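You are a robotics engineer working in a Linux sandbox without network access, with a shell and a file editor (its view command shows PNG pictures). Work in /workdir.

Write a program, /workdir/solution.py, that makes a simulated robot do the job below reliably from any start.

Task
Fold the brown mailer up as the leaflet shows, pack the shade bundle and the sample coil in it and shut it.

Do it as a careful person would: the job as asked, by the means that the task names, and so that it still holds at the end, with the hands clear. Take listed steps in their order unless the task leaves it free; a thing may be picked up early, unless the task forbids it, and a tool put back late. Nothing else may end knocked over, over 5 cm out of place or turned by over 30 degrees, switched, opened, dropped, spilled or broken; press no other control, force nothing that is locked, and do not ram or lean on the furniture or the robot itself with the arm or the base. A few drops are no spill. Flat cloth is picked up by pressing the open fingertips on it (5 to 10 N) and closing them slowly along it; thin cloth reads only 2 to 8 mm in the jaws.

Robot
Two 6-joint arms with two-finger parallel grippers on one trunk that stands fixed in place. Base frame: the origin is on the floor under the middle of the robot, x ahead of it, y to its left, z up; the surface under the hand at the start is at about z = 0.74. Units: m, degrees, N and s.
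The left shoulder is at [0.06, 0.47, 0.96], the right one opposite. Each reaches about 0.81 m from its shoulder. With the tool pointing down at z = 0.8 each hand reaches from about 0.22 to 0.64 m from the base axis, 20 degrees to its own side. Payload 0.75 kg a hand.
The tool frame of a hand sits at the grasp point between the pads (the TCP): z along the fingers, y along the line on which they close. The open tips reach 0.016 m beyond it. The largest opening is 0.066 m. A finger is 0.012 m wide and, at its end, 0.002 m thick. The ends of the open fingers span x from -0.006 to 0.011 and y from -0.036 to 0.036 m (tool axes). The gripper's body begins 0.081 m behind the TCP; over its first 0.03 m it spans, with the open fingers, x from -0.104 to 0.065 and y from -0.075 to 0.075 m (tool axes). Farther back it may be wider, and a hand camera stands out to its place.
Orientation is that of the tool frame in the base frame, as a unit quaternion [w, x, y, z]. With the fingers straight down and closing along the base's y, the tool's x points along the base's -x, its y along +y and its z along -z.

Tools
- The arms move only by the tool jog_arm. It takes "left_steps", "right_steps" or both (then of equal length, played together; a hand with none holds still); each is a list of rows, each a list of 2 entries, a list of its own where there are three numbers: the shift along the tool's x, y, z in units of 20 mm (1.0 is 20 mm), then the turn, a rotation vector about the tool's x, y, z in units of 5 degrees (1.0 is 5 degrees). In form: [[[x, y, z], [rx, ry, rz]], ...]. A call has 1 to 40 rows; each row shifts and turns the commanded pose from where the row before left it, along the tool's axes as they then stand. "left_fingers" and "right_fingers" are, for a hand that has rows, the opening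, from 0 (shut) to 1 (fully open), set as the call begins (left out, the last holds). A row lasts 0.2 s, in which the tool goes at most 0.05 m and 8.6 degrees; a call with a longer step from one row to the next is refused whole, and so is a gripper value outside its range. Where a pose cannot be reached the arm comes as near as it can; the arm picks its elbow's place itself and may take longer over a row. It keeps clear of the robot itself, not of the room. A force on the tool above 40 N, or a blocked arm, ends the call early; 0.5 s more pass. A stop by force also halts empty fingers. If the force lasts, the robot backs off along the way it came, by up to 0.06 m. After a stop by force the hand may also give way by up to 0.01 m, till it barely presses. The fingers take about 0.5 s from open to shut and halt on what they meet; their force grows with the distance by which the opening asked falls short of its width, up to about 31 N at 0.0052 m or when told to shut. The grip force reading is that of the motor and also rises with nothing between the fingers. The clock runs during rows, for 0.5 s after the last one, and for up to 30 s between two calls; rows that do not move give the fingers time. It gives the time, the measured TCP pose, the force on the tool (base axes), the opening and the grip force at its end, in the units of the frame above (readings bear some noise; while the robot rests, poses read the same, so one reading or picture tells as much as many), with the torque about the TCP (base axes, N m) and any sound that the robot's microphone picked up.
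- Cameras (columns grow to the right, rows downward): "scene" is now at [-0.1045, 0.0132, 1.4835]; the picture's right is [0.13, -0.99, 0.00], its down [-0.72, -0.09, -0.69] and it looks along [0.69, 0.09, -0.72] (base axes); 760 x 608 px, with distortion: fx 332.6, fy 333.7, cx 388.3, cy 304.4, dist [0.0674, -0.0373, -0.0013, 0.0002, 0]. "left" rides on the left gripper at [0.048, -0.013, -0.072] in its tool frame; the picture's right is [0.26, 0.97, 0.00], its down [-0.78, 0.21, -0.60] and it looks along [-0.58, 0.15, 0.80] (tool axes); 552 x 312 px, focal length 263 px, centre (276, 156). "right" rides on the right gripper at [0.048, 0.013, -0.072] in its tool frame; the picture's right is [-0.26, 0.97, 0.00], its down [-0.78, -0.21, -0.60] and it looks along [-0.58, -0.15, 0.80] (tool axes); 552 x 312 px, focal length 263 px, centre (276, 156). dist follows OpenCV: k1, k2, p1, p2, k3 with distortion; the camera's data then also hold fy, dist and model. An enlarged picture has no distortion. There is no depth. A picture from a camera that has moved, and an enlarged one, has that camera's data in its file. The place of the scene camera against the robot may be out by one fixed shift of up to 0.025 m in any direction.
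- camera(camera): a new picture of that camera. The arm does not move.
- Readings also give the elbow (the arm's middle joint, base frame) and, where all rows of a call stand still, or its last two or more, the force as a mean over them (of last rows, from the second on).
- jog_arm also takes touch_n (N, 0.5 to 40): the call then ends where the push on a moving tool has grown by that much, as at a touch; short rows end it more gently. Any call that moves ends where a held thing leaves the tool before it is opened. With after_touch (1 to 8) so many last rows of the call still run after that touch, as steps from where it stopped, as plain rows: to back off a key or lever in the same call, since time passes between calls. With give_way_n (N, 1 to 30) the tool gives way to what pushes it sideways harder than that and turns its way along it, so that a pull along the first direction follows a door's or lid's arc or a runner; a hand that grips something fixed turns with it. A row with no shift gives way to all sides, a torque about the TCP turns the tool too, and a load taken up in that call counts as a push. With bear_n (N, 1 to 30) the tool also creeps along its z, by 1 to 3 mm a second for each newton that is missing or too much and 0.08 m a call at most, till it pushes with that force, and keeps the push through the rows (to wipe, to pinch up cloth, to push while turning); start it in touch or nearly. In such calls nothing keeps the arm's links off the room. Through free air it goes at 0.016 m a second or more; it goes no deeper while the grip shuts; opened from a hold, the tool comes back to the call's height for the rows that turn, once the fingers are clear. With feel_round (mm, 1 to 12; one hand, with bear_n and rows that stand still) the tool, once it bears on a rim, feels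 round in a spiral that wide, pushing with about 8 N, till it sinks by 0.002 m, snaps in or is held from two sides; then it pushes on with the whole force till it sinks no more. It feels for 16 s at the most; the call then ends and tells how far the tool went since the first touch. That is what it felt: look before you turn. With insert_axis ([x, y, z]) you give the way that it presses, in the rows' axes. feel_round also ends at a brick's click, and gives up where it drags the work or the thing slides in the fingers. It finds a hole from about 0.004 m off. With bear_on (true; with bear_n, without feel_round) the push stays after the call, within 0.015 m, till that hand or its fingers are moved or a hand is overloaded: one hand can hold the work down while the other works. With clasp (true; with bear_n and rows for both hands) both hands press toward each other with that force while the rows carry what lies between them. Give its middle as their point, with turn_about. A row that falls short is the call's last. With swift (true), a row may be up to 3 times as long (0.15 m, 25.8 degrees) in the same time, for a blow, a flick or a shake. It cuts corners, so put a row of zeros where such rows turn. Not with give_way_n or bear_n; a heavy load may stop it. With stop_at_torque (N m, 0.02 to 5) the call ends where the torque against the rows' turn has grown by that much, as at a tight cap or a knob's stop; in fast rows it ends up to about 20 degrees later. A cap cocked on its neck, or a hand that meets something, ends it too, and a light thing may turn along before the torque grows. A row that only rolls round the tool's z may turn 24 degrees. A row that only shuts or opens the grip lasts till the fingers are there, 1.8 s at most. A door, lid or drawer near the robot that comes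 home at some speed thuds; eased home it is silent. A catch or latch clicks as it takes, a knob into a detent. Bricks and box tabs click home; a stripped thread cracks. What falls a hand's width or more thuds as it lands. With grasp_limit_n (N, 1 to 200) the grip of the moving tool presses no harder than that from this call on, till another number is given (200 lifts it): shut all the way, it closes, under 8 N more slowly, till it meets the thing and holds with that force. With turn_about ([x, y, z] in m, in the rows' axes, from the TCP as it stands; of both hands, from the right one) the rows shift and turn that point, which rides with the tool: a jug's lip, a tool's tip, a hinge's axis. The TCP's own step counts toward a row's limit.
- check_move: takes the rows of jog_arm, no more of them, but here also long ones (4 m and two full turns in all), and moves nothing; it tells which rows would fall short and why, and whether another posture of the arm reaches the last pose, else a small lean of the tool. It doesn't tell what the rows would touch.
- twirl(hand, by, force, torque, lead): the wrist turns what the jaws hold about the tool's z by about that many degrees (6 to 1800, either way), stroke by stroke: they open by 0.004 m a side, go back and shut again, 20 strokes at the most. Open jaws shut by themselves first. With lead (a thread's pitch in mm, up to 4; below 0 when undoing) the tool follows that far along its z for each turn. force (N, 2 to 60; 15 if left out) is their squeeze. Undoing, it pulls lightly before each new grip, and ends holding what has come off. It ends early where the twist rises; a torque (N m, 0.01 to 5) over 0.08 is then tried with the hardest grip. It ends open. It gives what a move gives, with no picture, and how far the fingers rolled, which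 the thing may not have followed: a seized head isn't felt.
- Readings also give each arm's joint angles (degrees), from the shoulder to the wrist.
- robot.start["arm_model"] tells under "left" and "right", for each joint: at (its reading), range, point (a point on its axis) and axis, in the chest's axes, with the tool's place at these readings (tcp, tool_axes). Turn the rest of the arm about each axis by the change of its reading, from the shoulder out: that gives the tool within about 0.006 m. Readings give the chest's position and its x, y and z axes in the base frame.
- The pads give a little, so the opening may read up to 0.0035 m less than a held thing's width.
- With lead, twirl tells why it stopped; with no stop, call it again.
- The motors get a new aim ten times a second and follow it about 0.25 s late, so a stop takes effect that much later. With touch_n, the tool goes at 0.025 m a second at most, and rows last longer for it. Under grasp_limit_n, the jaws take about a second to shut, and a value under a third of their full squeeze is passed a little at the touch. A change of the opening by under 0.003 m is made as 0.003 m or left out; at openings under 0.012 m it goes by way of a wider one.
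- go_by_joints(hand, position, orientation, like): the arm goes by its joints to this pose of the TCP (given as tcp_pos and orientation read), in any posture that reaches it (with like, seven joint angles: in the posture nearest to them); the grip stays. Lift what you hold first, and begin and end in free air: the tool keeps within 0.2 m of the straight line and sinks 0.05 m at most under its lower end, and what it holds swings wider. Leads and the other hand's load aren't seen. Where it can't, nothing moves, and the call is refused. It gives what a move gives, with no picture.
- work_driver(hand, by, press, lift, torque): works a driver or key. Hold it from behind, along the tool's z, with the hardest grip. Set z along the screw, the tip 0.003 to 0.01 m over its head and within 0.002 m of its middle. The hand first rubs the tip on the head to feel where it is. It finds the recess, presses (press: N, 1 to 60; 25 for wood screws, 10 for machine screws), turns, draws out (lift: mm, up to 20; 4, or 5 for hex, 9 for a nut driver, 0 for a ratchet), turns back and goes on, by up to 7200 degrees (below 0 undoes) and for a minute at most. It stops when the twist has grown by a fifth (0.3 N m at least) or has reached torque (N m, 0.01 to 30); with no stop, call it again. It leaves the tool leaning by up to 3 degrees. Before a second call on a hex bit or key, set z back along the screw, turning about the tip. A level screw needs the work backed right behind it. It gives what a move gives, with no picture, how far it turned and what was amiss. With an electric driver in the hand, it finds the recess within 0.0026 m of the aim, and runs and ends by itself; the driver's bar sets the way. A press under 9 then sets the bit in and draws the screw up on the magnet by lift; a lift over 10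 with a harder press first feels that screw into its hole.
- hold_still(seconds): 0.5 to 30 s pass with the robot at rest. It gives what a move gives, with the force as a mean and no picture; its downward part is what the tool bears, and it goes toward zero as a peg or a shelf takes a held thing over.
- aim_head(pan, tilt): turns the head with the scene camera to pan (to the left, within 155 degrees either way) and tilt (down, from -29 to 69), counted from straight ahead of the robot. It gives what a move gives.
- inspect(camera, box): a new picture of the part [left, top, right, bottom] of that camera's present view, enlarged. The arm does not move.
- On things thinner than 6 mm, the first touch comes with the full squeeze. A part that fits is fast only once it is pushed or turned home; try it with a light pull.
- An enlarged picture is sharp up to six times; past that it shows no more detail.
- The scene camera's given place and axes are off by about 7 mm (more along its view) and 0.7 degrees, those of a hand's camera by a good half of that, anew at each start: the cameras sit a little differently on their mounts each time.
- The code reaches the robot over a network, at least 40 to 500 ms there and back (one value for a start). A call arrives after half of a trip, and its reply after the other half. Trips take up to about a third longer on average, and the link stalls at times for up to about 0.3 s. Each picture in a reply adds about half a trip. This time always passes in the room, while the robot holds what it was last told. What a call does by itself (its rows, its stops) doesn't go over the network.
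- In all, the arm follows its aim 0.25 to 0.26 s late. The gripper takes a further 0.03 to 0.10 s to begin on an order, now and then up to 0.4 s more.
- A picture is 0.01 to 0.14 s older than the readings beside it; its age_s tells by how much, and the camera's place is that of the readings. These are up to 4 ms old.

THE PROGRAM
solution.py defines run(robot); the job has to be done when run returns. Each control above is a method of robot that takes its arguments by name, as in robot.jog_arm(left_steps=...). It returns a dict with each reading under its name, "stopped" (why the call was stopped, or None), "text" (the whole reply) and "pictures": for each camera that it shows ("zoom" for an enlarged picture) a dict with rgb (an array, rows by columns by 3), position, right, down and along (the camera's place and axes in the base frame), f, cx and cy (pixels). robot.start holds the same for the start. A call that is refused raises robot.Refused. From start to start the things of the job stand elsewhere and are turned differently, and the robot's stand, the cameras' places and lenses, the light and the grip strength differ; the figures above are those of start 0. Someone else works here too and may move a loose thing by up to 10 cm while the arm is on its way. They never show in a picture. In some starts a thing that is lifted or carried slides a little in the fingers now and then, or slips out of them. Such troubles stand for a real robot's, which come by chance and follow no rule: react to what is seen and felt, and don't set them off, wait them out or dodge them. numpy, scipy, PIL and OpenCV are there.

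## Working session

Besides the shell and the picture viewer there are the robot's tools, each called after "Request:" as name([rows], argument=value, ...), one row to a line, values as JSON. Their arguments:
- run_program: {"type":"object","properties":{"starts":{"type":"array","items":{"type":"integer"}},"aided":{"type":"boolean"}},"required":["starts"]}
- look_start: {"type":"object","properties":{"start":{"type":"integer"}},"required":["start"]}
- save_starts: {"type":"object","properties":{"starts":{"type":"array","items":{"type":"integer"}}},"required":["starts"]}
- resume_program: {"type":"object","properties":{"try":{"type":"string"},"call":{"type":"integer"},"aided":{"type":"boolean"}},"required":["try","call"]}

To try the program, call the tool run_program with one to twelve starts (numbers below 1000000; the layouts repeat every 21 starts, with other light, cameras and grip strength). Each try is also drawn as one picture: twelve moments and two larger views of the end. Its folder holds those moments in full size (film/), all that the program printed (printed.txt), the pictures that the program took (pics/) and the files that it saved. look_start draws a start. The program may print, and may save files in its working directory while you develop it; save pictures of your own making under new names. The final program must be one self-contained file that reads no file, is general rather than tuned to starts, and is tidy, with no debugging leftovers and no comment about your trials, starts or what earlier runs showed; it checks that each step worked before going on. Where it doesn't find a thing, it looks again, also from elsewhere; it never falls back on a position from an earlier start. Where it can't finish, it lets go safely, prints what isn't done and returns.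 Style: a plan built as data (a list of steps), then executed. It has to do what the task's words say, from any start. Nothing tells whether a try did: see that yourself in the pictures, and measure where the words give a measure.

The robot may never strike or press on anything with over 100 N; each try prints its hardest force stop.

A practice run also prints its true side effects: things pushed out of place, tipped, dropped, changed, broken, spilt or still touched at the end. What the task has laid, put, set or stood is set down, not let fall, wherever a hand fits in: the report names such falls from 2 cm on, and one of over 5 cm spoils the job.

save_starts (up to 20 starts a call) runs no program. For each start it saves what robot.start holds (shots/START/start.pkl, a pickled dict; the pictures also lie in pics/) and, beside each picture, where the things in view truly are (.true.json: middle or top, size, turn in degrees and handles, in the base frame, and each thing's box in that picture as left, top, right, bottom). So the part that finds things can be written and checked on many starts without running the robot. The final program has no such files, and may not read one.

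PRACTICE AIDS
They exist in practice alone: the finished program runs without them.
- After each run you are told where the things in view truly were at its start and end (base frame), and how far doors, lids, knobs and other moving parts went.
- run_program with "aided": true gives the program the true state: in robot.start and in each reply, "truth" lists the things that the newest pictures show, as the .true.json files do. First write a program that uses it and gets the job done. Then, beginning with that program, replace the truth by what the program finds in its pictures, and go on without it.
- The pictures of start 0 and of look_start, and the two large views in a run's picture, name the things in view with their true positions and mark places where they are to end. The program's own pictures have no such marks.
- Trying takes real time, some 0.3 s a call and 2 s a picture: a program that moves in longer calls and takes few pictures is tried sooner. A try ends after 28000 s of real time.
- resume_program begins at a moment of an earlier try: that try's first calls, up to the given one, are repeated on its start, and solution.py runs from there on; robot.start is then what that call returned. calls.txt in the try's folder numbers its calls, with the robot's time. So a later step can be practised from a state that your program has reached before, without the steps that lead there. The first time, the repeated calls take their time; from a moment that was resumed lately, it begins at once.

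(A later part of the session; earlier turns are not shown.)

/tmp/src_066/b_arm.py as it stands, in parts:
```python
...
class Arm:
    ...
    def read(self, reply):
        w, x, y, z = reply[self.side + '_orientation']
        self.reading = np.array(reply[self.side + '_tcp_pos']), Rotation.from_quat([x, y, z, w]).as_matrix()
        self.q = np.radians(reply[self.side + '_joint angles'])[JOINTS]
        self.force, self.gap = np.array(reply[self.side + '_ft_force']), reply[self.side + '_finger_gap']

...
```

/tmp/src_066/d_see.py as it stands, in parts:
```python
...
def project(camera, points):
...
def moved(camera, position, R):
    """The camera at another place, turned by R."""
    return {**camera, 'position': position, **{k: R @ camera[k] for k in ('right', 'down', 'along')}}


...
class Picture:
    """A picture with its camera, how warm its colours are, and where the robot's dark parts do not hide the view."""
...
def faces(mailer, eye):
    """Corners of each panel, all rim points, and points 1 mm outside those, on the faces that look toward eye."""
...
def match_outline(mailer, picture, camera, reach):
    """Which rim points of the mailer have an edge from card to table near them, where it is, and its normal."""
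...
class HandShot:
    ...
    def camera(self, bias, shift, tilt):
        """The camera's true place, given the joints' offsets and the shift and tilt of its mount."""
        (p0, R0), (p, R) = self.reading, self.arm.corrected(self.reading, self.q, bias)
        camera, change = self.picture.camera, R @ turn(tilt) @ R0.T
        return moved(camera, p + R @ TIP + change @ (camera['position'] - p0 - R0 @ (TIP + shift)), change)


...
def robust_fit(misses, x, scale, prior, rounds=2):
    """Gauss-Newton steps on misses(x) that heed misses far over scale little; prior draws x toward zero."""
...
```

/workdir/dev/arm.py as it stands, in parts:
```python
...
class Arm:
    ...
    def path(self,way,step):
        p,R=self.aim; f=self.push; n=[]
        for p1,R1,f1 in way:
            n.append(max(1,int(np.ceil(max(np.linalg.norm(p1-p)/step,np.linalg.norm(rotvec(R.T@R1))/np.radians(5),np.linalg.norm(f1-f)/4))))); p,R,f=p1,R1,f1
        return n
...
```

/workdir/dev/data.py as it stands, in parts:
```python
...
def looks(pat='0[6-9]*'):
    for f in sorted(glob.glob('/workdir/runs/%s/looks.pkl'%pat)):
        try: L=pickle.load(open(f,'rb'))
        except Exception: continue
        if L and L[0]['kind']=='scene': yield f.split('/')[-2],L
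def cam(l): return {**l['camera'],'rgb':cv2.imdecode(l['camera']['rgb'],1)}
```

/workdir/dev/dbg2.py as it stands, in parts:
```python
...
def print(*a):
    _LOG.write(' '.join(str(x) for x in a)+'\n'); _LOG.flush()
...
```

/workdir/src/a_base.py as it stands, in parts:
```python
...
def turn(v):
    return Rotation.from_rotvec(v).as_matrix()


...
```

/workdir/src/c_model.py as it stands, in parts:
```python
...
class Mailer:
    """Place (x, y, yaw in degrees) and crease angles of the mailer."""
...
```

```bash
cd /workdir && cat dev/dbg2.py dev/mk.py dev/data.py dev/sum.py dev/mont.py; ls runs | tail -20; cat log.sh
```

```text
import pickle,base64,traceback,copy
np.set_printoptions(precision=1,suppress=True,linewidth=200)
_LOG=globals().get('LOGFILE') or open('log.txt','w')
def print(*a):
    _LOG.write(' '.join(str(x) for x in a)+'\n'); _LOG.flush()
NAMES={'front':'front wall','back':'back wall','lid':'lid','tuck':'tuck flap'}; SHORT={'front':'F','back':'B','lid':'Lid','tuck':'T'}
for _s in SIDES:
    for _a,_b,_k in(('front ear','front ear','fe'),('back ear','back ear','be'),('outer','outer wall','o'),('top','wall top','t'),('inner','inner wall','i'),('wing','lid wing','w')):
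        NAMES[_s+' '+_a]=_s+' '+_b; SHORT[_s+' '+_a]=_s[0].upper()+_k
def true_mailer(r,m):
    T={t['name']:t for t in r.get('truth',[])}; m=m or Mailer(0,0,0); c={}
    for k,n in NAMES.items():
        if 'brown mailer '+n in T: c[k]=T['brown mailer '+n]['now']
    if 'brown mailer' in T:
        b=T['brown mailer']; c.update(x=b['centre'][0],y=b['centre'][1],yaw=b['yaw'],tilt=b['tilt'])
        if 'brown mailer right outer wall' in T and 'brown mailer left outer wall' in T:
            d=np.subtract(T['brown mailer right outer wall']['pivot'],T['brown mailer left outer wall']['pivot']); c['yaw']=np.degrees(np.arctan2(d[1],d[0]))
    return m.changed(c)
def show(m): return 'M(%.0f,%.0f,%.1f%s) '%(m['x']*1e3,m['y']*1e3,m['yaw'],' t%.0f'%m['tilt'] if m.state.get('tilt') else '')+' '.join('%s=%.0f'%(k,m[n]) for n,k in SHORT.items() if abs(m[n])>.9)
REC=[]
_call=Rig.call
def call(self,name,**k):
    r=_call(self,name,**k); self.n=getattr(self,'n',0)+1; self.last=r
    self.true=true_mailer(r,getattr(self,'true',None)) if 'truth' in r else getattr(self,'true',None)
    for t in r.get('truth',[]):
        if t['name'] in('shade bundle','sample coil'): self.job.__dict__.setdefault('true_things',{})[t['name'].split()[1]]=(*t['centre'][:2],t['yaw'],t['centre'][2],t.get('tilt'))
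    if name=='jog_arm':
        for a in self.arms.values():
            rr=k.get(a.side+'_steps')
            if rr: REC.append((self.n,a.side,a.planned-a.bias,a.q,a.drift,a.chain.weight(a.planned),a.push,sum(np.abs(x).max()<1e-6 for x in rr),len(rr),a.force,a.chain.inverse(*a.command,a.q)))
    snd=[l for l in r['text'].split('\n') if l and not l.startswith(('left_','right_','time_s','chest','head pan','taken','left joints','right joints','stops so far')) and 'times; it has' not in l]
    if snd and name not in('camera','inspect'): print('  [%d]'%self.n,' | '.join(snd)[:200])
    if name=='jog_arm' and self.job.mailer:
        m=self.true or self.job.mailer; o=''
        for a in self.arms.values():
            if a.side+'_steps' in k or np.abs(a.push).max()>1: o+='%s %s e%s F%s '%(a.side[0],((a.tip-m.at(0,0))@m.axes*1e3).round().astype(int),((a.tip-a.aim[0])@m.axes*1e3).round().astype(int),(a.force@m.axes).round().astype(int))
        print(('[%d]' if getattr(self,'verbose',0) else '~[%d]')%self.n,' '.join(o.split()),show(m))
    return r
Rig.call=call
_move=Rig.move
def move(self,ways,step=.02,grip=None,pause=0):
    if getattr(self,'verbose',0)<2: return _move(self,ways,step,grip,pause)
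    for i in range(min(len(w) for w in ways.values())): _move(self,{a:[w[i]] for a,w in ways.items()},step,grip if i==0 else None)
Rig.move=move
def snap(job,w=150,at=(0,20,30)):
    c=job.scene; u,v=project(c,job.mailer.at(*at)[None])[0]
    return job.rig.call('inspect',camera='scene',box=[int(u-w/2),int(v-w*.4),int(u+w/2),int(v+w*.4)])
LOOKS=[]
def keep(kind,job,cam,**k):
    LOOKS.append(dict(kind=kind,n=job.rig.n,step=getattr(job,'goal',''),camera={**cam,'rgb':cv2.imencode('.png',cam['rgb'])[1]},true=job.rig.true and job.rig.true.state,things=dict(getattr(job,'true_things',{})),guess=job.mailer and job.mailer.state,**k))
class AidedJob(Job):
    doubt=.0005
    def find_blank(self):
        keep('scene',self,self.scene); c=self.zoom(np.array((.38,0,TABLE)),.8); keep('blank',self,c); self.mailer=self.rig.true
    def look(self,*panels):
        c=self.zoom(self.mailer.at(0,40,30),.58); keep('look',self,c,panels=panels)
        self.mailer=self.rig.true; print('[%d] look'%self.rig.n,show(self.mailer))
    def find(self,name):
        self.park(aside=.48); c=self.zoom(np.array((.45,.33 if name=='coil' else -.33,TABLE)),.55); keep('find',self,c,name=name); print('  find',name,self.true_things[name]); return self.true_things[name][:3]
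    def find_near(self,arm,name):
        s=self.shoot(arm); keep('near',self,s.camera(*self.mounts[arm.side]),name=name); print('  near',name,self.true_things[name]); return self.true_things[name][:3]
def save(job,i):
    shots=job.__dict__.pop('shots',None)
    if shots: pickle.dump([(s.arm.side,s.picture.camera,s.reading,s.q) for s in shots],open('shots.pkl','wb'))
    plain=lambda o,skip:{k:v for k,v in vars(o).items() if k not in skip}
    d=dict(job=plain(job,('rig','left','right','mailer','holder')),holder=job.holder and job.holder.side,mailer=job.mailer and job.mailer.state,true=job.rig.true and job.rig.true.state,n=job.rig.n,arms={s:plain(a,('chain',)) for s,a in job.rig.arms.items()},chains={s:vars(a.chain) for s,a in job.rig.arms.items()})
    d['job']={k:({**v,'rgb':None} if k=='scene' else v) for k,v in d['job'].items()}
    pickle.dump(d,open('state_%s.pkl'%i,'wb'))
def load(job,d):
    vars(job).update(d['job']); job.mailer=Mailer(0,0,0,d['mailer']); job.rig.n=d['n']; job.rig.true=d['true'] and Mailer(0,0,0,d['true']); job.holder=job.rig.arms.get(d.get('holder'))
    for s,a in job.rig.arms.items(): vars(a).update(d['arms'][s]); vars(a.chain).update(d['chains'][s])
_carry=carry_out
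class Enough(BaseException): pass
def carry_out(job,step):
    if any(s.startswith('until:') and s[6:] in step.goal for s in STEPS): raise Enough
    job.goal=step.goal; print('==',job.rig.n,step.goal); job.rig.verbose=max([0]+[s.count('!') for s in STEPS if s.startswith('v:') and s[2:].strip('!') in step.goal])
    _carry(job,step); save(job,job.rig.n)
_run=run
def run(robot):
    global Job
    job=AidedJob(robot); job.rig.job=job; job.rig.n=0; job.rig.true=None; Job=lambda r:job
    if STATE: load(job,pickle.loads(base64.b64decode(STATE)))
    try:
        for s in STEPS:
            if s=='plan': _run(robot)
            elif not s.startswith(('until:','v:')):
                job.rig.verbose=s.count('!'); s=s.strip('!'); print('==',s); eval(s if '(' in s else s+'(job)',{**globals(),'job':job}); save(job,job.rig.n); print('   saved',job.rig.n)
    except Enough: print('enough',job.rig.n)
    except Exception: print(traceback.format_exc()[-500:])
    pickle.dump(REC,open('rec.pkl','wb')); pickle.dump(LOOKS,open('looks.pkl','wb'))
    if not hasattr(robot,'fake'): robot.aim_head(pan=150,tilt=0); robot.camera(camera='scene')
"""mk.py [RUN:CALL] step step ... -> solution.py (dev build)"""
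import sys,glob,base64,os
a=sys.argv[1:]; state=''
if ':' in a[0] and a[0][0].isdigit():
    r,n=a.pop(0).split(':'); d=glob.glob('/workdir/runs/%03d_*'%int(r.split('_')[0]) if '_' not in r else '/workdir/runs/'+r)[0]; state=base64.b64encode(open('%s/state_%s.pkl'%(d,n),'rb').read()).decode(); print('resume',d[9:],n)
s=''.join(open(f).read() for f in sorted(glob.glob('/workdir/src/[a-g]_*.py')))+open('/workdir/dev/dbg2.py').read()
if os.path.exists('/workdir/dev/x.py'): s+=open('/workdir/dev/x.py').read()
open('/workdir/solution.py','w').write(s+'\nSTEPS=%r\nSTATE=%r\n'%(a,state))
import pickle,glob,cv2,numpy as np
def looks(pat='0[6-9]*'):
    for f in sorted(glob.glob('/workdir/runs/%s/looks.pkl'%pat)):
        try: L=pickle.load(open(f,'rb'))
        except Exception: continue
        if L and L[0]['kind']=='scene': yield f.split('/')[-2],L
def cam(l): return {**l['camera'],'rgb':cv2.imdecode(l['camera']['rgb'],1)}
"""sum.py RUN : one-paragraph summary of each start of a run: repeated steps, troubles, last state"""
import sys,glob,re,collections
for d in sorted(glob.glob('/workdir/runs/%03d_*'%int(sys.argv[1])),key=lambda d:int(d.split('start')[1])):
    L=open(d+'/log.txt').read().split('\n'); c=collections.Counter(re.sub(r'== \d+ ','',l) for l in L if l.startswith('== '))
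    print('##',d[14:],'again:',{k:v for k,v in c.items() if v>1})
    last=''
    for l in L:
        if l.startswith('== '): last=l
        if re.search('Could not|Error|Not done|stopped in|thud|!!',l) and 'left the tool' not in l: print('   ',last,'|',l.strip()[:170])
    print('   ',last,'|',([l for l in L if 'M(' in l] or [''])[-1][:230])
import sys,cv2,numpy as np
out,cols,w=sys.argv[1],int(sys.argv[2]),int(sys.argv[3]); ims=[]
for f in sys.argv[4:]:
    im=cv2.imread(f); im=cv2.resize(im,(w,int(im.shape[0]*w/im.shape[1])),interpolation=cv2.INTER_AREA)
    cv2.putText(im,f.split('/')[-1][:-4],(4,14),0,.45,(0,0,255),1); ims.append(im)
h=max(i.shape[0] for i in ims); ims=[np.pad(i,((0,h-i.shape[0]),(0,0),(0,0))) for i in ims]
while len(ims)%cols: ims.append(ims[0]*0)
cv2.imwrite(out,np.vstack([np.hstack(ims[i:i+cols]) for i in range(0,len(ims),cols)]))
076_start11
076_start12
076_start9
077_start10
078_start12
079_start12
080_start10
080_start11
080_start12
080_start9
081_start10
082_start10
083_start11
084_start11
085_start13
085_start14
085_start15
085_start16
086_start16
087_start16
#!/bin/sh
# log.sh [dir...] prints logs, leaving out angles that did not change from the line before
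[ $# -eq 0 ] && set -- $(/workdir/last.sh)
python3 - "$@" <<'P'
import sys,re,os
A,B=map(int,os.environ.get('V','0:0').split(':'))
for d in sys.argv[1:]:
  print('####',d); prev={}
  for l in open(d+'/log.txt'):
    l=l.rstrip(); n=re.match(r' *[~=]* ?\[?(\d+)[\] ]',l); cur_n=int(n.group(1)) if n and l[0] in '~=[ ' else globals().get('cur_n',0)
    if l[:1]=='~' and not B or B and not A<=cur_n<=B: continue
    if 'M(' in l:
        head,rest=l.split('M(',1); pose,rest=rest.split(')',1)
        cur=dict(re.findall(r'(\w+)=(-?\d+)',rest)); out=[]
        for k in {**prev,**cur}:
            v=int(cur.get(k,0))
            if k not in prev or abs(v-prev[k])>1 or 'look' in head and v!=prev[k]: out.append('%s=%d'%(k,v)); prev[k]=v
        l=head+'M('+pose+') '+' '.join(out)
    print(l[:220])
P
```

```bash
cd /workdir && cat > /tmp/v.py <<'E'
import sys; sys.path.insert(0,'dev')
from data import *
for name,L in looks():
    print(name,len(L),[l['kind'][0] for l in L].count('l'))
name,L=[x for x in looks('085_start14')][0]
ls=[l for l in L if l['kind']=='look']
import os; os.makedirs('/tmp/p',exist_ok=True)
for i,l in enumerate(L):
    print(i,l['kind'],l['step'],l.get('panels'))
    cv2.imwrite('/tmp/p/%02d.png'%i,cam(l)['rgb'][...,::-1])
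E
python3 /tmp/v.py; python3 dev/mont.py /tmp/m.png 4 480 /tmp/p/{01,07,10,11,12,13,16,21,23,27,34,36}.png
```

```text
067_start1 27 21
067_start3 26 20
067_start4 32 27
071_start0 18 12
071_start5 51 41
071_start6 40 30
071_start8 27 21
076_start10 15 9
076_start11 15 9
076_start12 13 8
076_start9 18 12
080_start10 25 19
080_start11 48 38
080_start12 24 19
080_start9 47 37
085_start13 43 34
085_start14 46 36
085_start15 23 19
085_start16 48 38
0 scene find the blank None
1 blank find the blank None
2 look calibrate the arms ()
3 find move the bundle out of the way None
4 near move the bundle out of the way None
5 find move the coil out of the way None
6 near move the coil out of the way None
7 look lay the blank crosswise ()
8 look lay the blank crosswise ()
9 look lay the blank crosswise ()
10 look fold up the front wall ('front',)
11 look lift the back wall ('front', 'back', 'lid', 'tuck')
12 look fold up the back wall ('back', 'lid', 'left back ear', 'right back ear')
13 look turn the mailer to face the robot ()
14 look fold in the left front ear ()
15 look fold in the left front ear ('left front ear',)
16 look fold in the left back ear ('left back ear',)
17 look fold in the right front ear ()
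18 look fold in the right front ear ()
19 look fold in the right front ear ('right front ear',)
20 look fold in the right back ear ('right back ear',)
21 look set the back wall upright ('back',)
22 look roll the right side wall over ('right outer', 'right top', 'right inner')
23 look lock the right side wall ('right outer', 'right top', 'right inner')
24 look roll the left side wall over ()
25 look roll the left side wall over ()
26 look roll the left side wall over ('left outer', 'left top', 'left inner')
27 look lock the left side wall ('left outer', 'left top', 'left inner')
28 look pack the bundle ()
29 find pack the bundle None
30 near pack the bundle None
31 look pack the bundle ()
32 find pack the coil None
33 near pack the coil None
34 look pack the coil ()
35 look fold the tuck flap ()
36 look fold the tuck flap ('tuck',)
37 look fold the right wing ('right wing',)
38 look crease the right wing ('right wing',)
39 look crease the right wing ('right wing',)
40 look fold the left wing ()
41 look fold the left wing ()
42 look fold the left wing ('left wing',)
43 look crease the left wing ('left wing',)
44 look shut the lid ()
45 look shut the lid ('lid', 'tuck')
```

View /tmp/m.png

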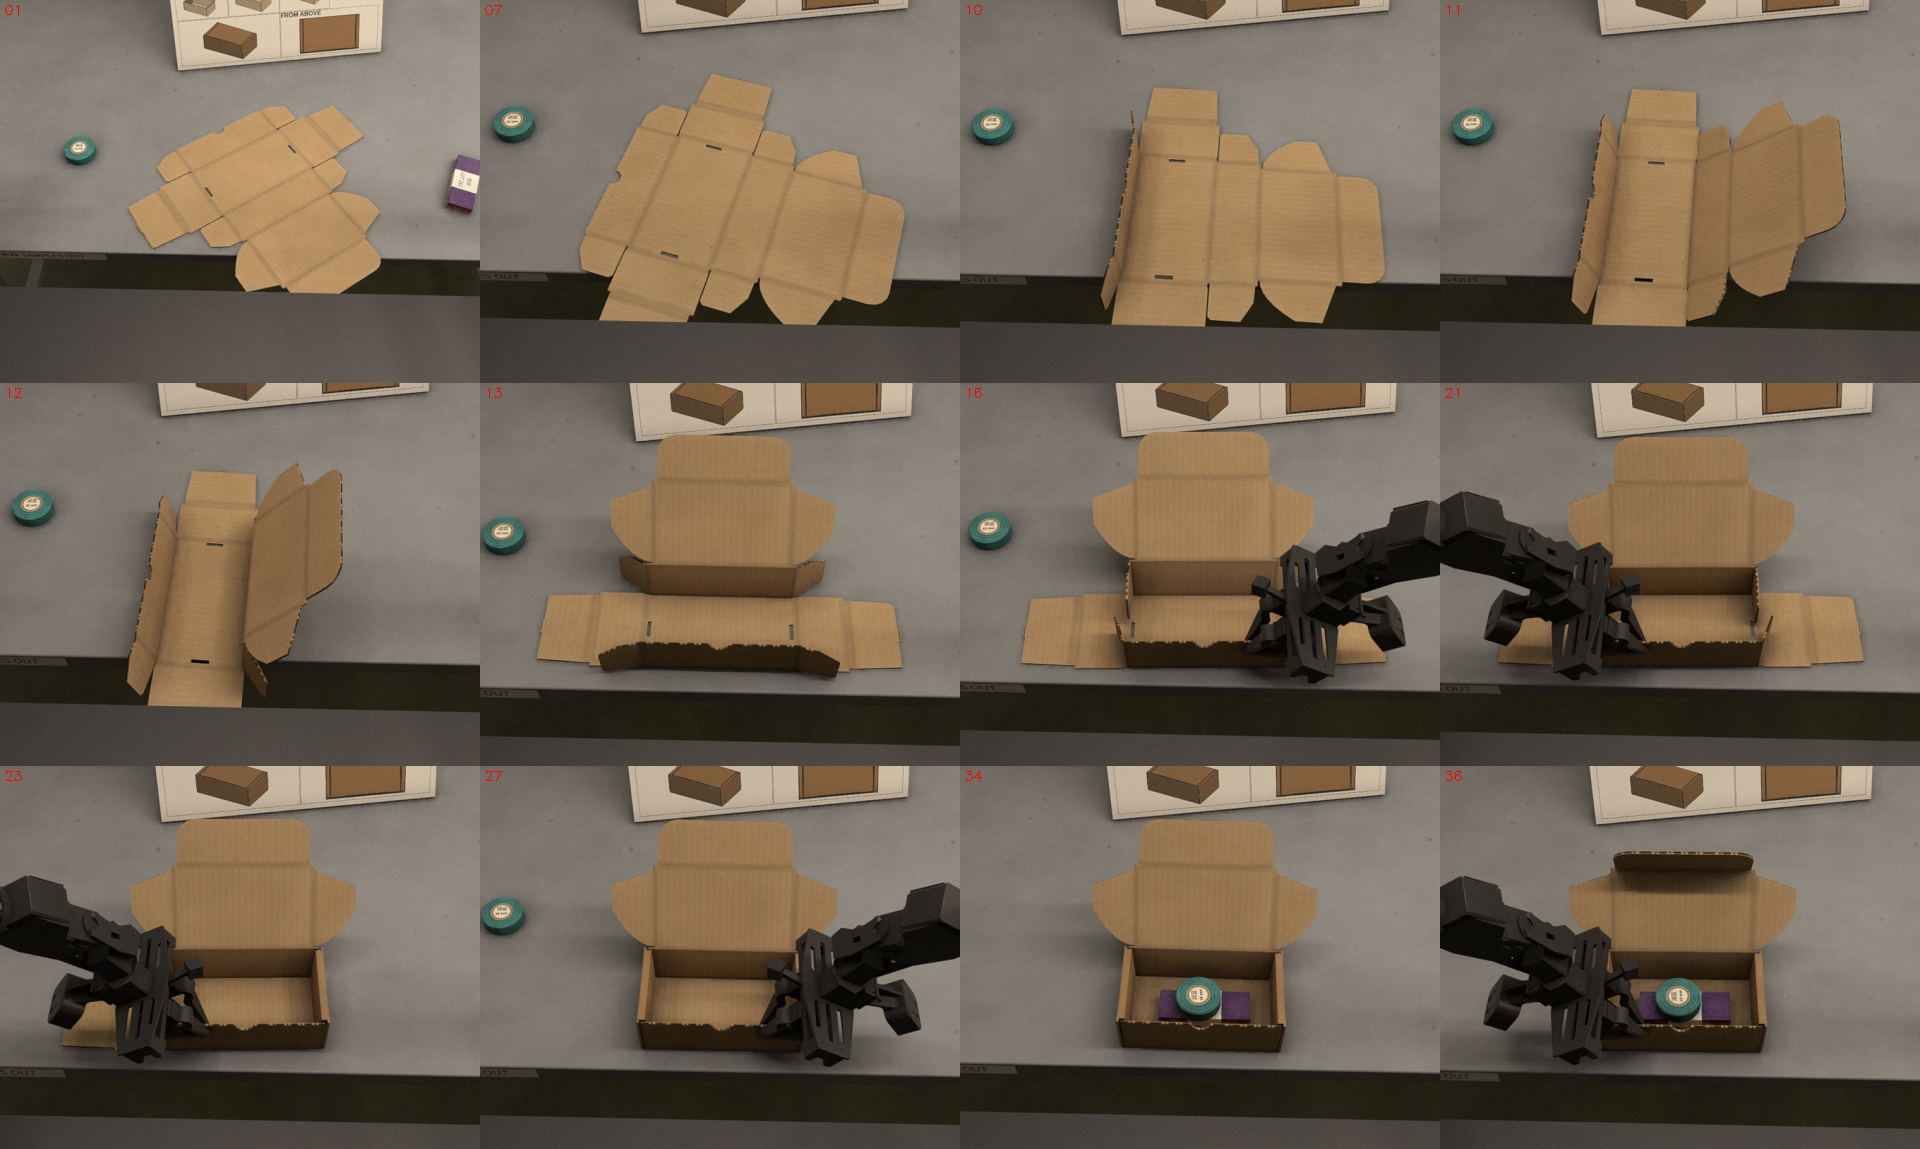

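```bash
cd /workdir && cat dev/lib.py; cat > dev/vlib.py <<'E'
import glob,sys,pickle,time
sys.path.insert(0,'/workdir/dev')
for _f in sorted(glob.glob('/workdir/src/[a-e]_*.py')): exec(compile(open(_f).read(),_f,'exec'))
from data import looks,cam
np.set_printoptions(precision=2,suppress=True,linewidth=200)
def M(s): return Mailer(0,0,0,{k:v for k,v in s.items() if k!='tilt'})
def overlay(camera,m,col=(0,255,255),im=None,k=1):
    im=camera['rgb'].copy() if im is None else im
    if k!=1: im=cv2.resize(im,None,fx=k,fy=k,interpolation=cv2.INTER_CUBIC)
    for c in faces(m,camera['position'])[0]:
        cv2.polylines(im,[np.round(((project(camera,c)+.5)*k-.5)*16).astype(np.int32)],True,col,1,cv2.LINE_AA,4)
    return im
E
cat > /tmp/v.py <<'E'
exec(open('/workdir/dev/vlib.py').read())
def fitcam(c,m):
    p=Picture(c); x=np.zeros(6); spread=np.r_[[.015]*3,np.radians([.7]*3)]
    def cm(x): return moved(c,c['position']+x[:3]*spread[:3],turn(x[3:]*spread[3:]))
    pts=faces(m,c['position'])[1]
    for reach in (60,45,30,20,12,8,5,4,3):
        good,found,normals=match_outline(m,p,cm(x),reach)
        f=lambda x:((project(cm(x),pts[good])-found)*normals).sum(1)
        x=robust_fit(f,x,reach/4,reach/3)
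    return x*spread,np.abs(f(x))
out={}
for name,L in looks():
    r=[]
    for l in L:
        if l['kind'] in('blank','look') and abs(l['true']['front'])<1:
            x,mis=fitcam(cam(l),M(l['true'])); r.append(x)
            print(name,l['kind'],x[:3]*1e3,np.degrees(x[3:]),len(mis),np.percentile(mis,[50,90]))
    out[name]=np.median(r,0)
pickle.dump(out,open('/tmp/cams.pkl','wb'))
E
python3 /tmp/v.py
```

```text
import pickle,sys,time,glob,json
for _f in sorted(glob.glob('/workdir/src/[a-d]_*.py')): exec(compile(open(_f).read(),_f,'exec'))
np.set_printoptions(precision=1,suppress=True,linewidth=200)
def exact(T):
    T={t['name']:t for t in T}; m=T['brown mailer']; return Mailer(*m['centre'][:2],m['yaw'])
def draw(m,cam,col=(0,0,255)):
    im=cam['rgb'][...,::-1].copy()
    for c in faces(m,cam['position'])[0]: cv2.polylines(im,[np.round(np.clip(project(cam,c),-3e3,3e3)*8).astype(np.int32)],True,col,1,cv2.LINE_AA,3)
    return im
067_start1 blank [-0.86  3.87 13.05] [-0.85 -0.76  0.47] 291 [0.4  1.11]
067_start1 look [-0.57  3.37 13.47] [-0.81 -0.74  0.48] 292 [0.52 1.54]
067_start1 look [-0.37 -2.57 13.5 ] [-0.72 -0.75  1.05] 265 [0.4  1.98]
067_start1 look [-2.16 -5.06 12.32] [-0.83 -0.87  1.51] 257 [0.4  1.99]
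067_start1 look [-2.01 -1.21 12.38] [-0.84 -0.87  1.1 ] 257 [0.38 2.  ]
067_start1 look [-1.71  0.12 12.85] [-0.92 -0.83  1.05] 261 [0.4  2.03]
067_start3 blank [10.22  1.15 25.63] [-0.04  0.26 -0.01] 325 [0.31 1.82]
067_start3 look [10.25  1.46 25.48] [-0.04  0.25 -0.02] 325 [0.4  2.45]
067_start3 look [ 7.91  4.42 23.03] [-0.09  0.05 -0.2 ] 303 [0.43 2.42]
067_start3 look [ 7.02  0.94 21.94] [ 0.05 -0.04  0.04] 280 [0.41 2.15]
067_start3 look [ 5.47  0.55 21.27] [ 0.09 -0.11 -0.09] 265 [0.46 2.16]
067_start3 look [ 5.16 -2.01 21.22] [ 0.12 -0.12  0.26] 261 [0.49 2.19]
067_start3 look [ 5.21  4.95 21.42] [ 0.13 -0.11 -0.56] 260 [0.42 2.18]
067_start3 look [ 4.75  5.02 21.56] [ 0.15 -0.1  -0.65] 264 [0.43 2.06]
067_start4 blank [-6.64  7.19 21.36] [-0.43  0.21  0.23] 326 [0.43 1.  ]
067_start4 look [-6.53  7.4  21.72] [-0.44  0.23  0.23] 328 [0.55 1.31]
067_start4 look [-7.47  3.87 20.19] [-0.39  0.14  0.64] 265 [0.5  1.77]
067_start4 look [-9.37  2.03 19.13] [-0.32  0.05  0.65] 267 [0.41 1.89]
067_start4 look [-10.75   5.62  18.29] [-0.22 -0.05  0.09] 262 [0.39 1.94]
067_start4 look [-10.22   2.81  18.84] [-0.17 -0.01  0.4 ] 262 [0.46 1.93]
071_start0 blank [ 9.71 -9.96  9.39] [ 0.25 -0.97  0.09] 324 [0.32 1.02]
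071_start0 look [  9.3  -10.5    9.32] [ 0.28 -1.    0.12] 330 [0.43 1.4 ]
071_start0 look [ 6.33 -8.64  4.  ] [ 0.22 -1.32  0.15] 263 [0.41 1.96]
071_start0 look [ 4.49 -3.51  3.57] [ 0.06 -1.38 -0.24] 266 [0.43 1.95]
071_start0 look [ 5.07 -5.09  3.68] [-0.04 -1.39  0.13] 262 [0.45 1.91]
071_start5 blank [13.43 -0.99 24.92] [-0.02  0.67  0.02] 285 [0.26 0.85]
071_start5 look [13.   -1.05 24.8 ] [-0.01  0.63  0.03] 290 [0.34 1.1 ]
071_start5 look [ 6.1  -6.82 17.18] [0.17 0.05 0.44] 298 [0.41 2.5 ]
071_start5 look [ 5.47  3.63 16.56] [ 0.04 -0.03 -0.48] 282 [0.42 2.12]
071_start5 look [ 5.1   2.18 16.12] [ 0.01 -0.08 -0.37] 278 [0.46 2.16]
071_start5 look [ 4.62 -1.08 16.37] [-0.03 -0.05  0.13] 285 [0.43 2.02]
071_start6 blank [ 5.11 -8.06  9.27] [-0.78 -0.31 -0.05] 279 [0.38 1.14]
071_start6 look [ 5.22 -9.02  9.28] [-0.71 -0.31 -0.03] 283 [0.51 1.65]
071_start6 look [ 3.65 -8.21  8.36] [-0.66 -0.37 -0.27] 269 [0.39 1.98]
071_start6 look [ 2.7  -5.62  7.5 ] [-0.68 -0.46 -0.54] 260 [0.39 2.04]
071_start8 blank [ 8.26 -5.83 13.4 ] [ 0.58 -0.22  0.38] 310 [0.4  1.05]
071_start8 look [ 8.94 -6.32 14.26] [ 0.61 -0.15  0.4 ] 315 [0.5  1.46]
071_start8 look [ 5.46 -0.18 10.52] [ 0.05 -0.43  0.76] 251 [0.61 1.96]
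071_start8 look [ 4.64 -4.52  8.19] [ 0.47 -0.56  0.59] 250 [0.42 1.92]
071_start8 look [ 4.69 -4.63  8.36] [ 0.34 -0.55  0.76] 266 [0.44 1.96]
071_start8 look [ 4.83 -3.89  8.56] [ 0.27 -0.55  0.74] 271 [0.44 1.94]
076_start10 blank [-1.89 -9.19 24.81] [ 0.32 -0.2   0.45] 267 [0.44 1.04]
076_start10 look [ -2.22 -10.02  25.05] [ 0.35 -0.2   0.49] 268 [0.55 1.75]
076_start10 look [-0.95 -1.36 24.96] [ 0.07 -0.16 -0.05] 259 [0.38 1.88]
076_start10 look [-2.34  0.33 23.56] [ 0.13 -0.3  -0.37] 254 [0.31 2.03]
076_start10 look [-3.43 -2.48 23.41] [ 0.14 -0.31 -0.06] 252 [0.35 2.04]
076_start10 look [-3.26 -2.02 23.39] [ 0.16 -0.32 -0.16] 251 [0.33 2.09]
076_start10 look [-2.85 -1.16 23.3 ] [ 0.17 -0.32 -0.29] 251 [0.33 2.15]
076_start10 look [-4.31 -4.39 23.15] [ 0.16 -0.35  0.11] 250 [0.35 2.04]
076_start10 look [-3.86 -6.6  23.  ] [ 0.15 -0.37  0.44] 249 [0.32 2.11]
076_start10 look [-3.25 -0.04 23.63] [ 0.13 -0.31 -0.34] 234 [0.31 2.07]
076_start11 blank [ 3.42 -2.08 14.46] [0.44 0.71 0.29] 305 [0.27 1.  ]
076_start11 look [ 3.27 -2.46 14.18] [0.46 0.69 0.3 ] 308 [0.38 1.57]
076_start11 look [-1.03 -7.35  8.45] [0.62 0.3  0.62] 303 [0.47 2.55]
076_start11 look [-3.02  0.32  6.88] [0.43 0.14 0.08] 240 [0.46 2.3 ]
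076_start11 look [-3.94 -2.27  6.27] [0.3  0.09 0.57] 249 [0.47 2.29]
076_start11 look [-6.13 -4.02  5.32] [ 0.39 -0.03  0.64] 244 [0.44 2.06]
076_start12 blank [ 5.85  6.82 24.39] [-0.09 -0.34  0.06] 315 [0.49 1.02]
076_start12 look [ 6.04  7.17 24.77] [-0.11 -0.33  0.05] 318 [0.63 1.38]
076_start12 look [ 4.95  1.85 24.11] [-0.14 -0.37  0.8 ] 262 [0.39 1.83]
076_start12 look [ 3.34  3.86 23.07] [-0.06 -0.48  0.31] 257 [0.33 2.03]
076_start12 look [ 2.76  2.52 22.37] [ 0.03 -0.55  0.4 ] 257 [0.36 2.08]
076_start9 blank [-3.92 -0.29 26.41] [ 0.23 -0.8   0.04] 287 [0.46 1.07]
076_start9 look [-3.53  0.26 26.94] [ 0.2  -0.76  0.03] 293 [0.61 1.47]
076_start9 look [-3.43  1.23 27.44] [ 0.13 -0.72  0.11] 262 [0.45 1.81]
076_start9 look [-4.65  1.77 27.2 ] [ 0.17 -0.79 -0.15] 247 [0.45 1.78]
076_start9 look [-4.95  1.86 26.65] [ 0.16 -0.83 -0.09] 246 [0.37 1.92]
076_start9 look [-5.39  1.35 26.3 ] [ 0.17 -0.85 -0.03] 251 [0.35 1.99]
076_start9 look [-5.75 -0.05 25.91] [ 0.2  -0.88  0.09] 251 [0.35 2.05]
076_start9 look [-4.91 -1.1  26.18] [ 0.27 -0.85  0.12] 258 [0.37 2.07]
076_start9 look [-5.37 -4.48 26.29] [ 0.33 -0.84  0.37] 258 [0.4  2.06]
080_start10 blank [-1.79 -8.91 24.97] [ 0.31 -0.17  0.44] 264 [0.42 1.1 ]
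080_start10 look [-2.15 -9.7  25.21] [ 0.34 -0.18  0.49] 268 [0.55 1.63]
080_start10 look [-1.45 -1.22 24.7 ] [ 0.11 -0.19 -0.13] 267 [0.37 2.  ]
080_start10 look [-3.28 -5.9  23.41] [ 0.3  -0.33  0.04] 268 [0.42 2.02]
080_start11 blank [ 3.43 -2.06 14.46] [0.44 0.71 0.29] 305 [0.27 1.  ]
080_start11 look [ 3.28 -2.49 14.18] [0.46 0.69 0.31] 308 [0.37 1.57]
080_start11 look [-0.95 -0.03  7.54] [ 0.53  0.22 -0.08] 290 [0.45 2.59]
080_start11 look [-2.32  1.62  6.89] [0.36 0.14 0.01] 260 [0.42 2.17]
080_start11 look [-4.41 -3.72  6.27] [0.34 0.08 0.62] 257 [0.47 2.19]
080_start12 blank [ 5.8   6.71 24.34] [-0.08 -0.34  0.06] 313 [0.49 1.02]
080_start12 look [ 6.06  6.98 24.93] [-0.1  -0.31  0.06] 319 [0.65 1.34]
080_start12 look [ 5.39  2.96 24.26] [-0.1  -0.36  0.51] 265 [0.39 1.91]
080_start12 look [ 3.44  2.44 23.51] [ 0.01 -0.45  0.42] 258 [0.37 2.03]
080_start9 blank [-3.85 -0.43 26.66] [ 0.24 -0.79  0.04] 291 [0.46 1.05]
080_start9 look [-3.42  0.28 27.02] [ 0.2  -0.75  0.03] 294 [0.63 1.48]
080_start9 look [-3.58  0.76 27.48] [ 0.2  -0.71 -0.03] 268 [0.41 1.89]
080_start9 look [-5.43 -2.56 26.07] [ 0.3  -0.86  0.22] 262 [0.39 2.01]
080_start9 look [-5.23 -1.77 26.51] [ 0.34 -0.83  0.04] 261 [0.42 2.  ]
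085_start13 blank [-1.07  2.76 25.52] [-0.57 -0.17  0.13] 272 [0.45 1.31]
085_start13 look [-1.89  2.74 24.97] [-0.56 -0.23  0.13] 275 [0.57 1.92]
085_start13 look [-0.08  3.23 23.52] [-0.52 -0.19  0.09] 262 [0.36 2.04]
085_start13 look [ 0.31  8.84 24.04] [-0.76 -0.17 -0.26] 271 [0.4  1.93]
085_start14 blank [12.38  8.02 17.68] [-0.96  0.18  0.76] 265 [0.29 0.93]
085_start14 look [12.51  8.39 17.95] [-0.97  0.19  0.75] 265 [0.41 1.15]
085_start14 look [ 6.93 -6.48 16.59] [-0.1  -0.08  0.92] 216 [0.58 1.48]
085_start14 look [ 10.79 -13.93  19.45] [0.2  0.2  1.35] 223 [0.51 1.3 ]
085_start14 look [  9.55 -12.74  19.05] [0.02 0.09 1.49] 217 [0.43 1.19]
085_start15 blank [ 2.12 -6.69  1.69] [0.12 0.09 1.11] 249 [0.32 1.6 ]
085_start15 look [ 2.06 -6.88  0.83] [0.13 0.04 1.13] 252 [0.41 1.98]
085_start15 look [-0.47  2.47  0.68] [-0.03 -0.05  0.19] 265 [0.43 2.2 ]
085_start15 look [-2.56 -1.36 -1.2 ] [ 0.01 -0.24  0.57] 252 [0.45 2.06]
085_start16 blank [22.59 -2.87 31.25] [ 0.12  0.47 -0.28] 258 [0.3  0.77]
085_start16 look [22.94 -3.64 31.36] [ 0.17  0.48 -0.26] 263 [0.37 1.02]
085_start16 look [ 13.8  -10.53  22.66] [ 0.37 -0.26  0.19] 257 [0.38 2.59]
085_start16 look [13.26 -6.3  22.3 ] [ 0.19 -0.33 -0.05] 262 [0.42 2.16]
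085_start16 look [10.21 -3.67 20.59] [ 0.24 -0.51 -0.42] 249 [0.45 2.07]
```

```bash
cd /workdir && cat >> dev/vlib.py <<'E'
def fitcam(c,m):
    p=Picture(c); x=np.zeros(6); spread=np.r_[[.015]*3,np.radians([.7]*3)]
    def cm(x): return moved(c,c['position']+x[:3]*spread[:3],turn(x[3:]*spread[3:]))
    pts=faces(m,c['position'])[1]
    for reach in (60,45,30,20,12,8,5,4,3):
        good,found,normals=match_outline(m,p,cm(x),reach)
        f=lambda x:((project(cm(x),pts[good])-found)*normals).sum(1)
        x=robust_fit(f,x,reach/4,reach/3)
    return x*spread,np.abs(f(x))
def fixed(c,x): return moved(c,c['position']+x[:3],turn(x[3:]))
E
cat > /tmp/v.py <<'E'
exec(open('/workdir/dev/vlib.py').read())
name,L=next(looks('085_start16'))
l=[l for l in L if l['kind']=='look' and abs(l['true']['front'])<1][-1]
print(l['true'])
c=cam(l); x,_=fitcam(c,M(l['true']))
im=overlay(fixed(c,x),M(l['true']),k=3)
cv2.imwrite('/tmp/m.png',im[330:1650,550:2200,::-1])
E
python3 /tmp/v.py
```

```text
{'x': 0.363, 'y': -0.045, 'yaw': 4.0, 'front': -0.0, 'back': -0.0, 'lid': 0.0, 'tuck': 0.1, 'left front ear': 0.1, 'left back ear': 0.2, 'left wing': 0.2, 'left outer': 0.0, 'left top': -0.0, 'left inner': -0.0, 'right front ear': 0.1, 'right back ear': 0.2, 'right wing': 0.1, 'right outer': 0.0, 'right top': -0.0, 'right inner': -0.0, 'tilt': 0}
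```

View /tmp/m.png

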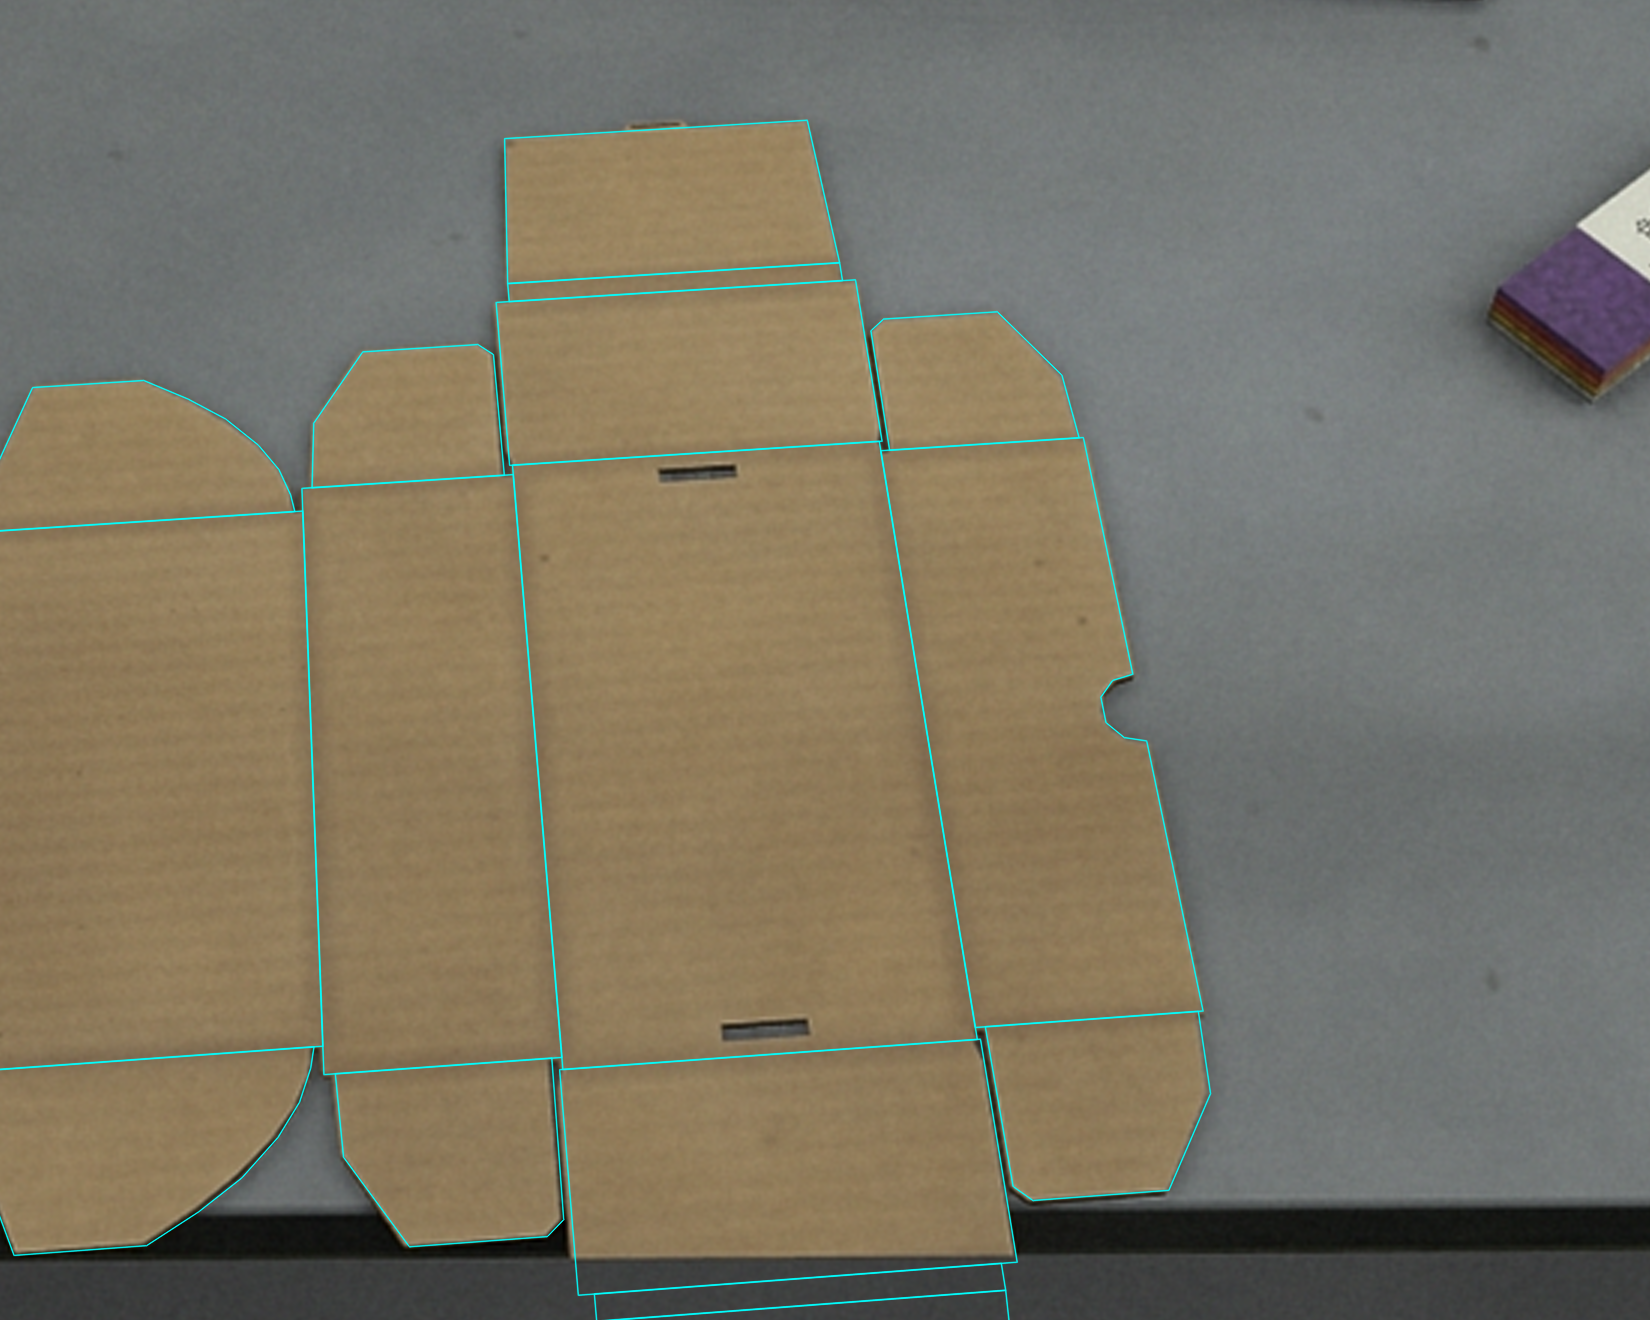

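```bash
cd /workdir && cat > /tmp/v.py <<'E'
exec(open('/workdir/dev/vlib.py').read())
ims=[]
for pat,idx in (('085_start16',(12,22,30,40,-1)),('080_start9',(14,24,33,41,-1)),('071_start5',(16,20,30,45,-1)),('085_start13',(12,20,31,38,-1))):
    name,L=next(looks(pat))
    for i in idx:
        c=cam(L[i]); rgb=cv2.GaussianBlur(c['rgb'].astype(np.float32),(0,0),.8)+3
        warm=rgb[...,0]/rgb[...,2]; light=rgb.max(2)/np.percentile(rgb.max(2),75)
        k=np.percentile(warm[light>.7],20)
        b=rgb[...,0]-k*rgb[...,2]; top=np.percentile(b[warm>k*1.4],80)
        print(name,i,k,top)
        ims.append(cv2.resize(cv2.applyColorMap(np.clip(b/top*200+20,0,255).astype(np.uint8),cv2.COLORMAP_TURBO),(380,304)))
cv2.imwrite('/tmp/m.png',np.vstack([np.hstack(ims[i:i+5]) for i in range(0,20,5)]))
E
python3 /tmp/v.py
```

```text
085_start16 12 0.961763 58.107353
085_start16 22 0.9621462 53.284546
085_start16 30 0.99953514 60.554695
085_start16 40 0.9606266 50.834866
085_start16 -1 0.95948863 59.803997
080_start9 14 0.98130745 58.977264
080_start9 24 0.98109543 57.83772
080_start9 33 0.9809734 55.21322
080_start9 41 0.98058695 52.881767
080_start9 -1 0.9804125 65.311325
071_start5 16 1.0223385 60.354782
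071_start5 20 1.0225382 61.79287
071_start5 30 1.0161722 58.531013
071_start5 45 1.021648 55.369934
071_start5 -1 1.0209385 67.43577
085_start13 12 1.0129052 67.61377
085_start13 20 1.0119737 64.787384
085_start13 31 0.95107746 52.920452
085_start13 38 1.0120701 61.471794
085_start13 -1 1.0112017 75.59432
```

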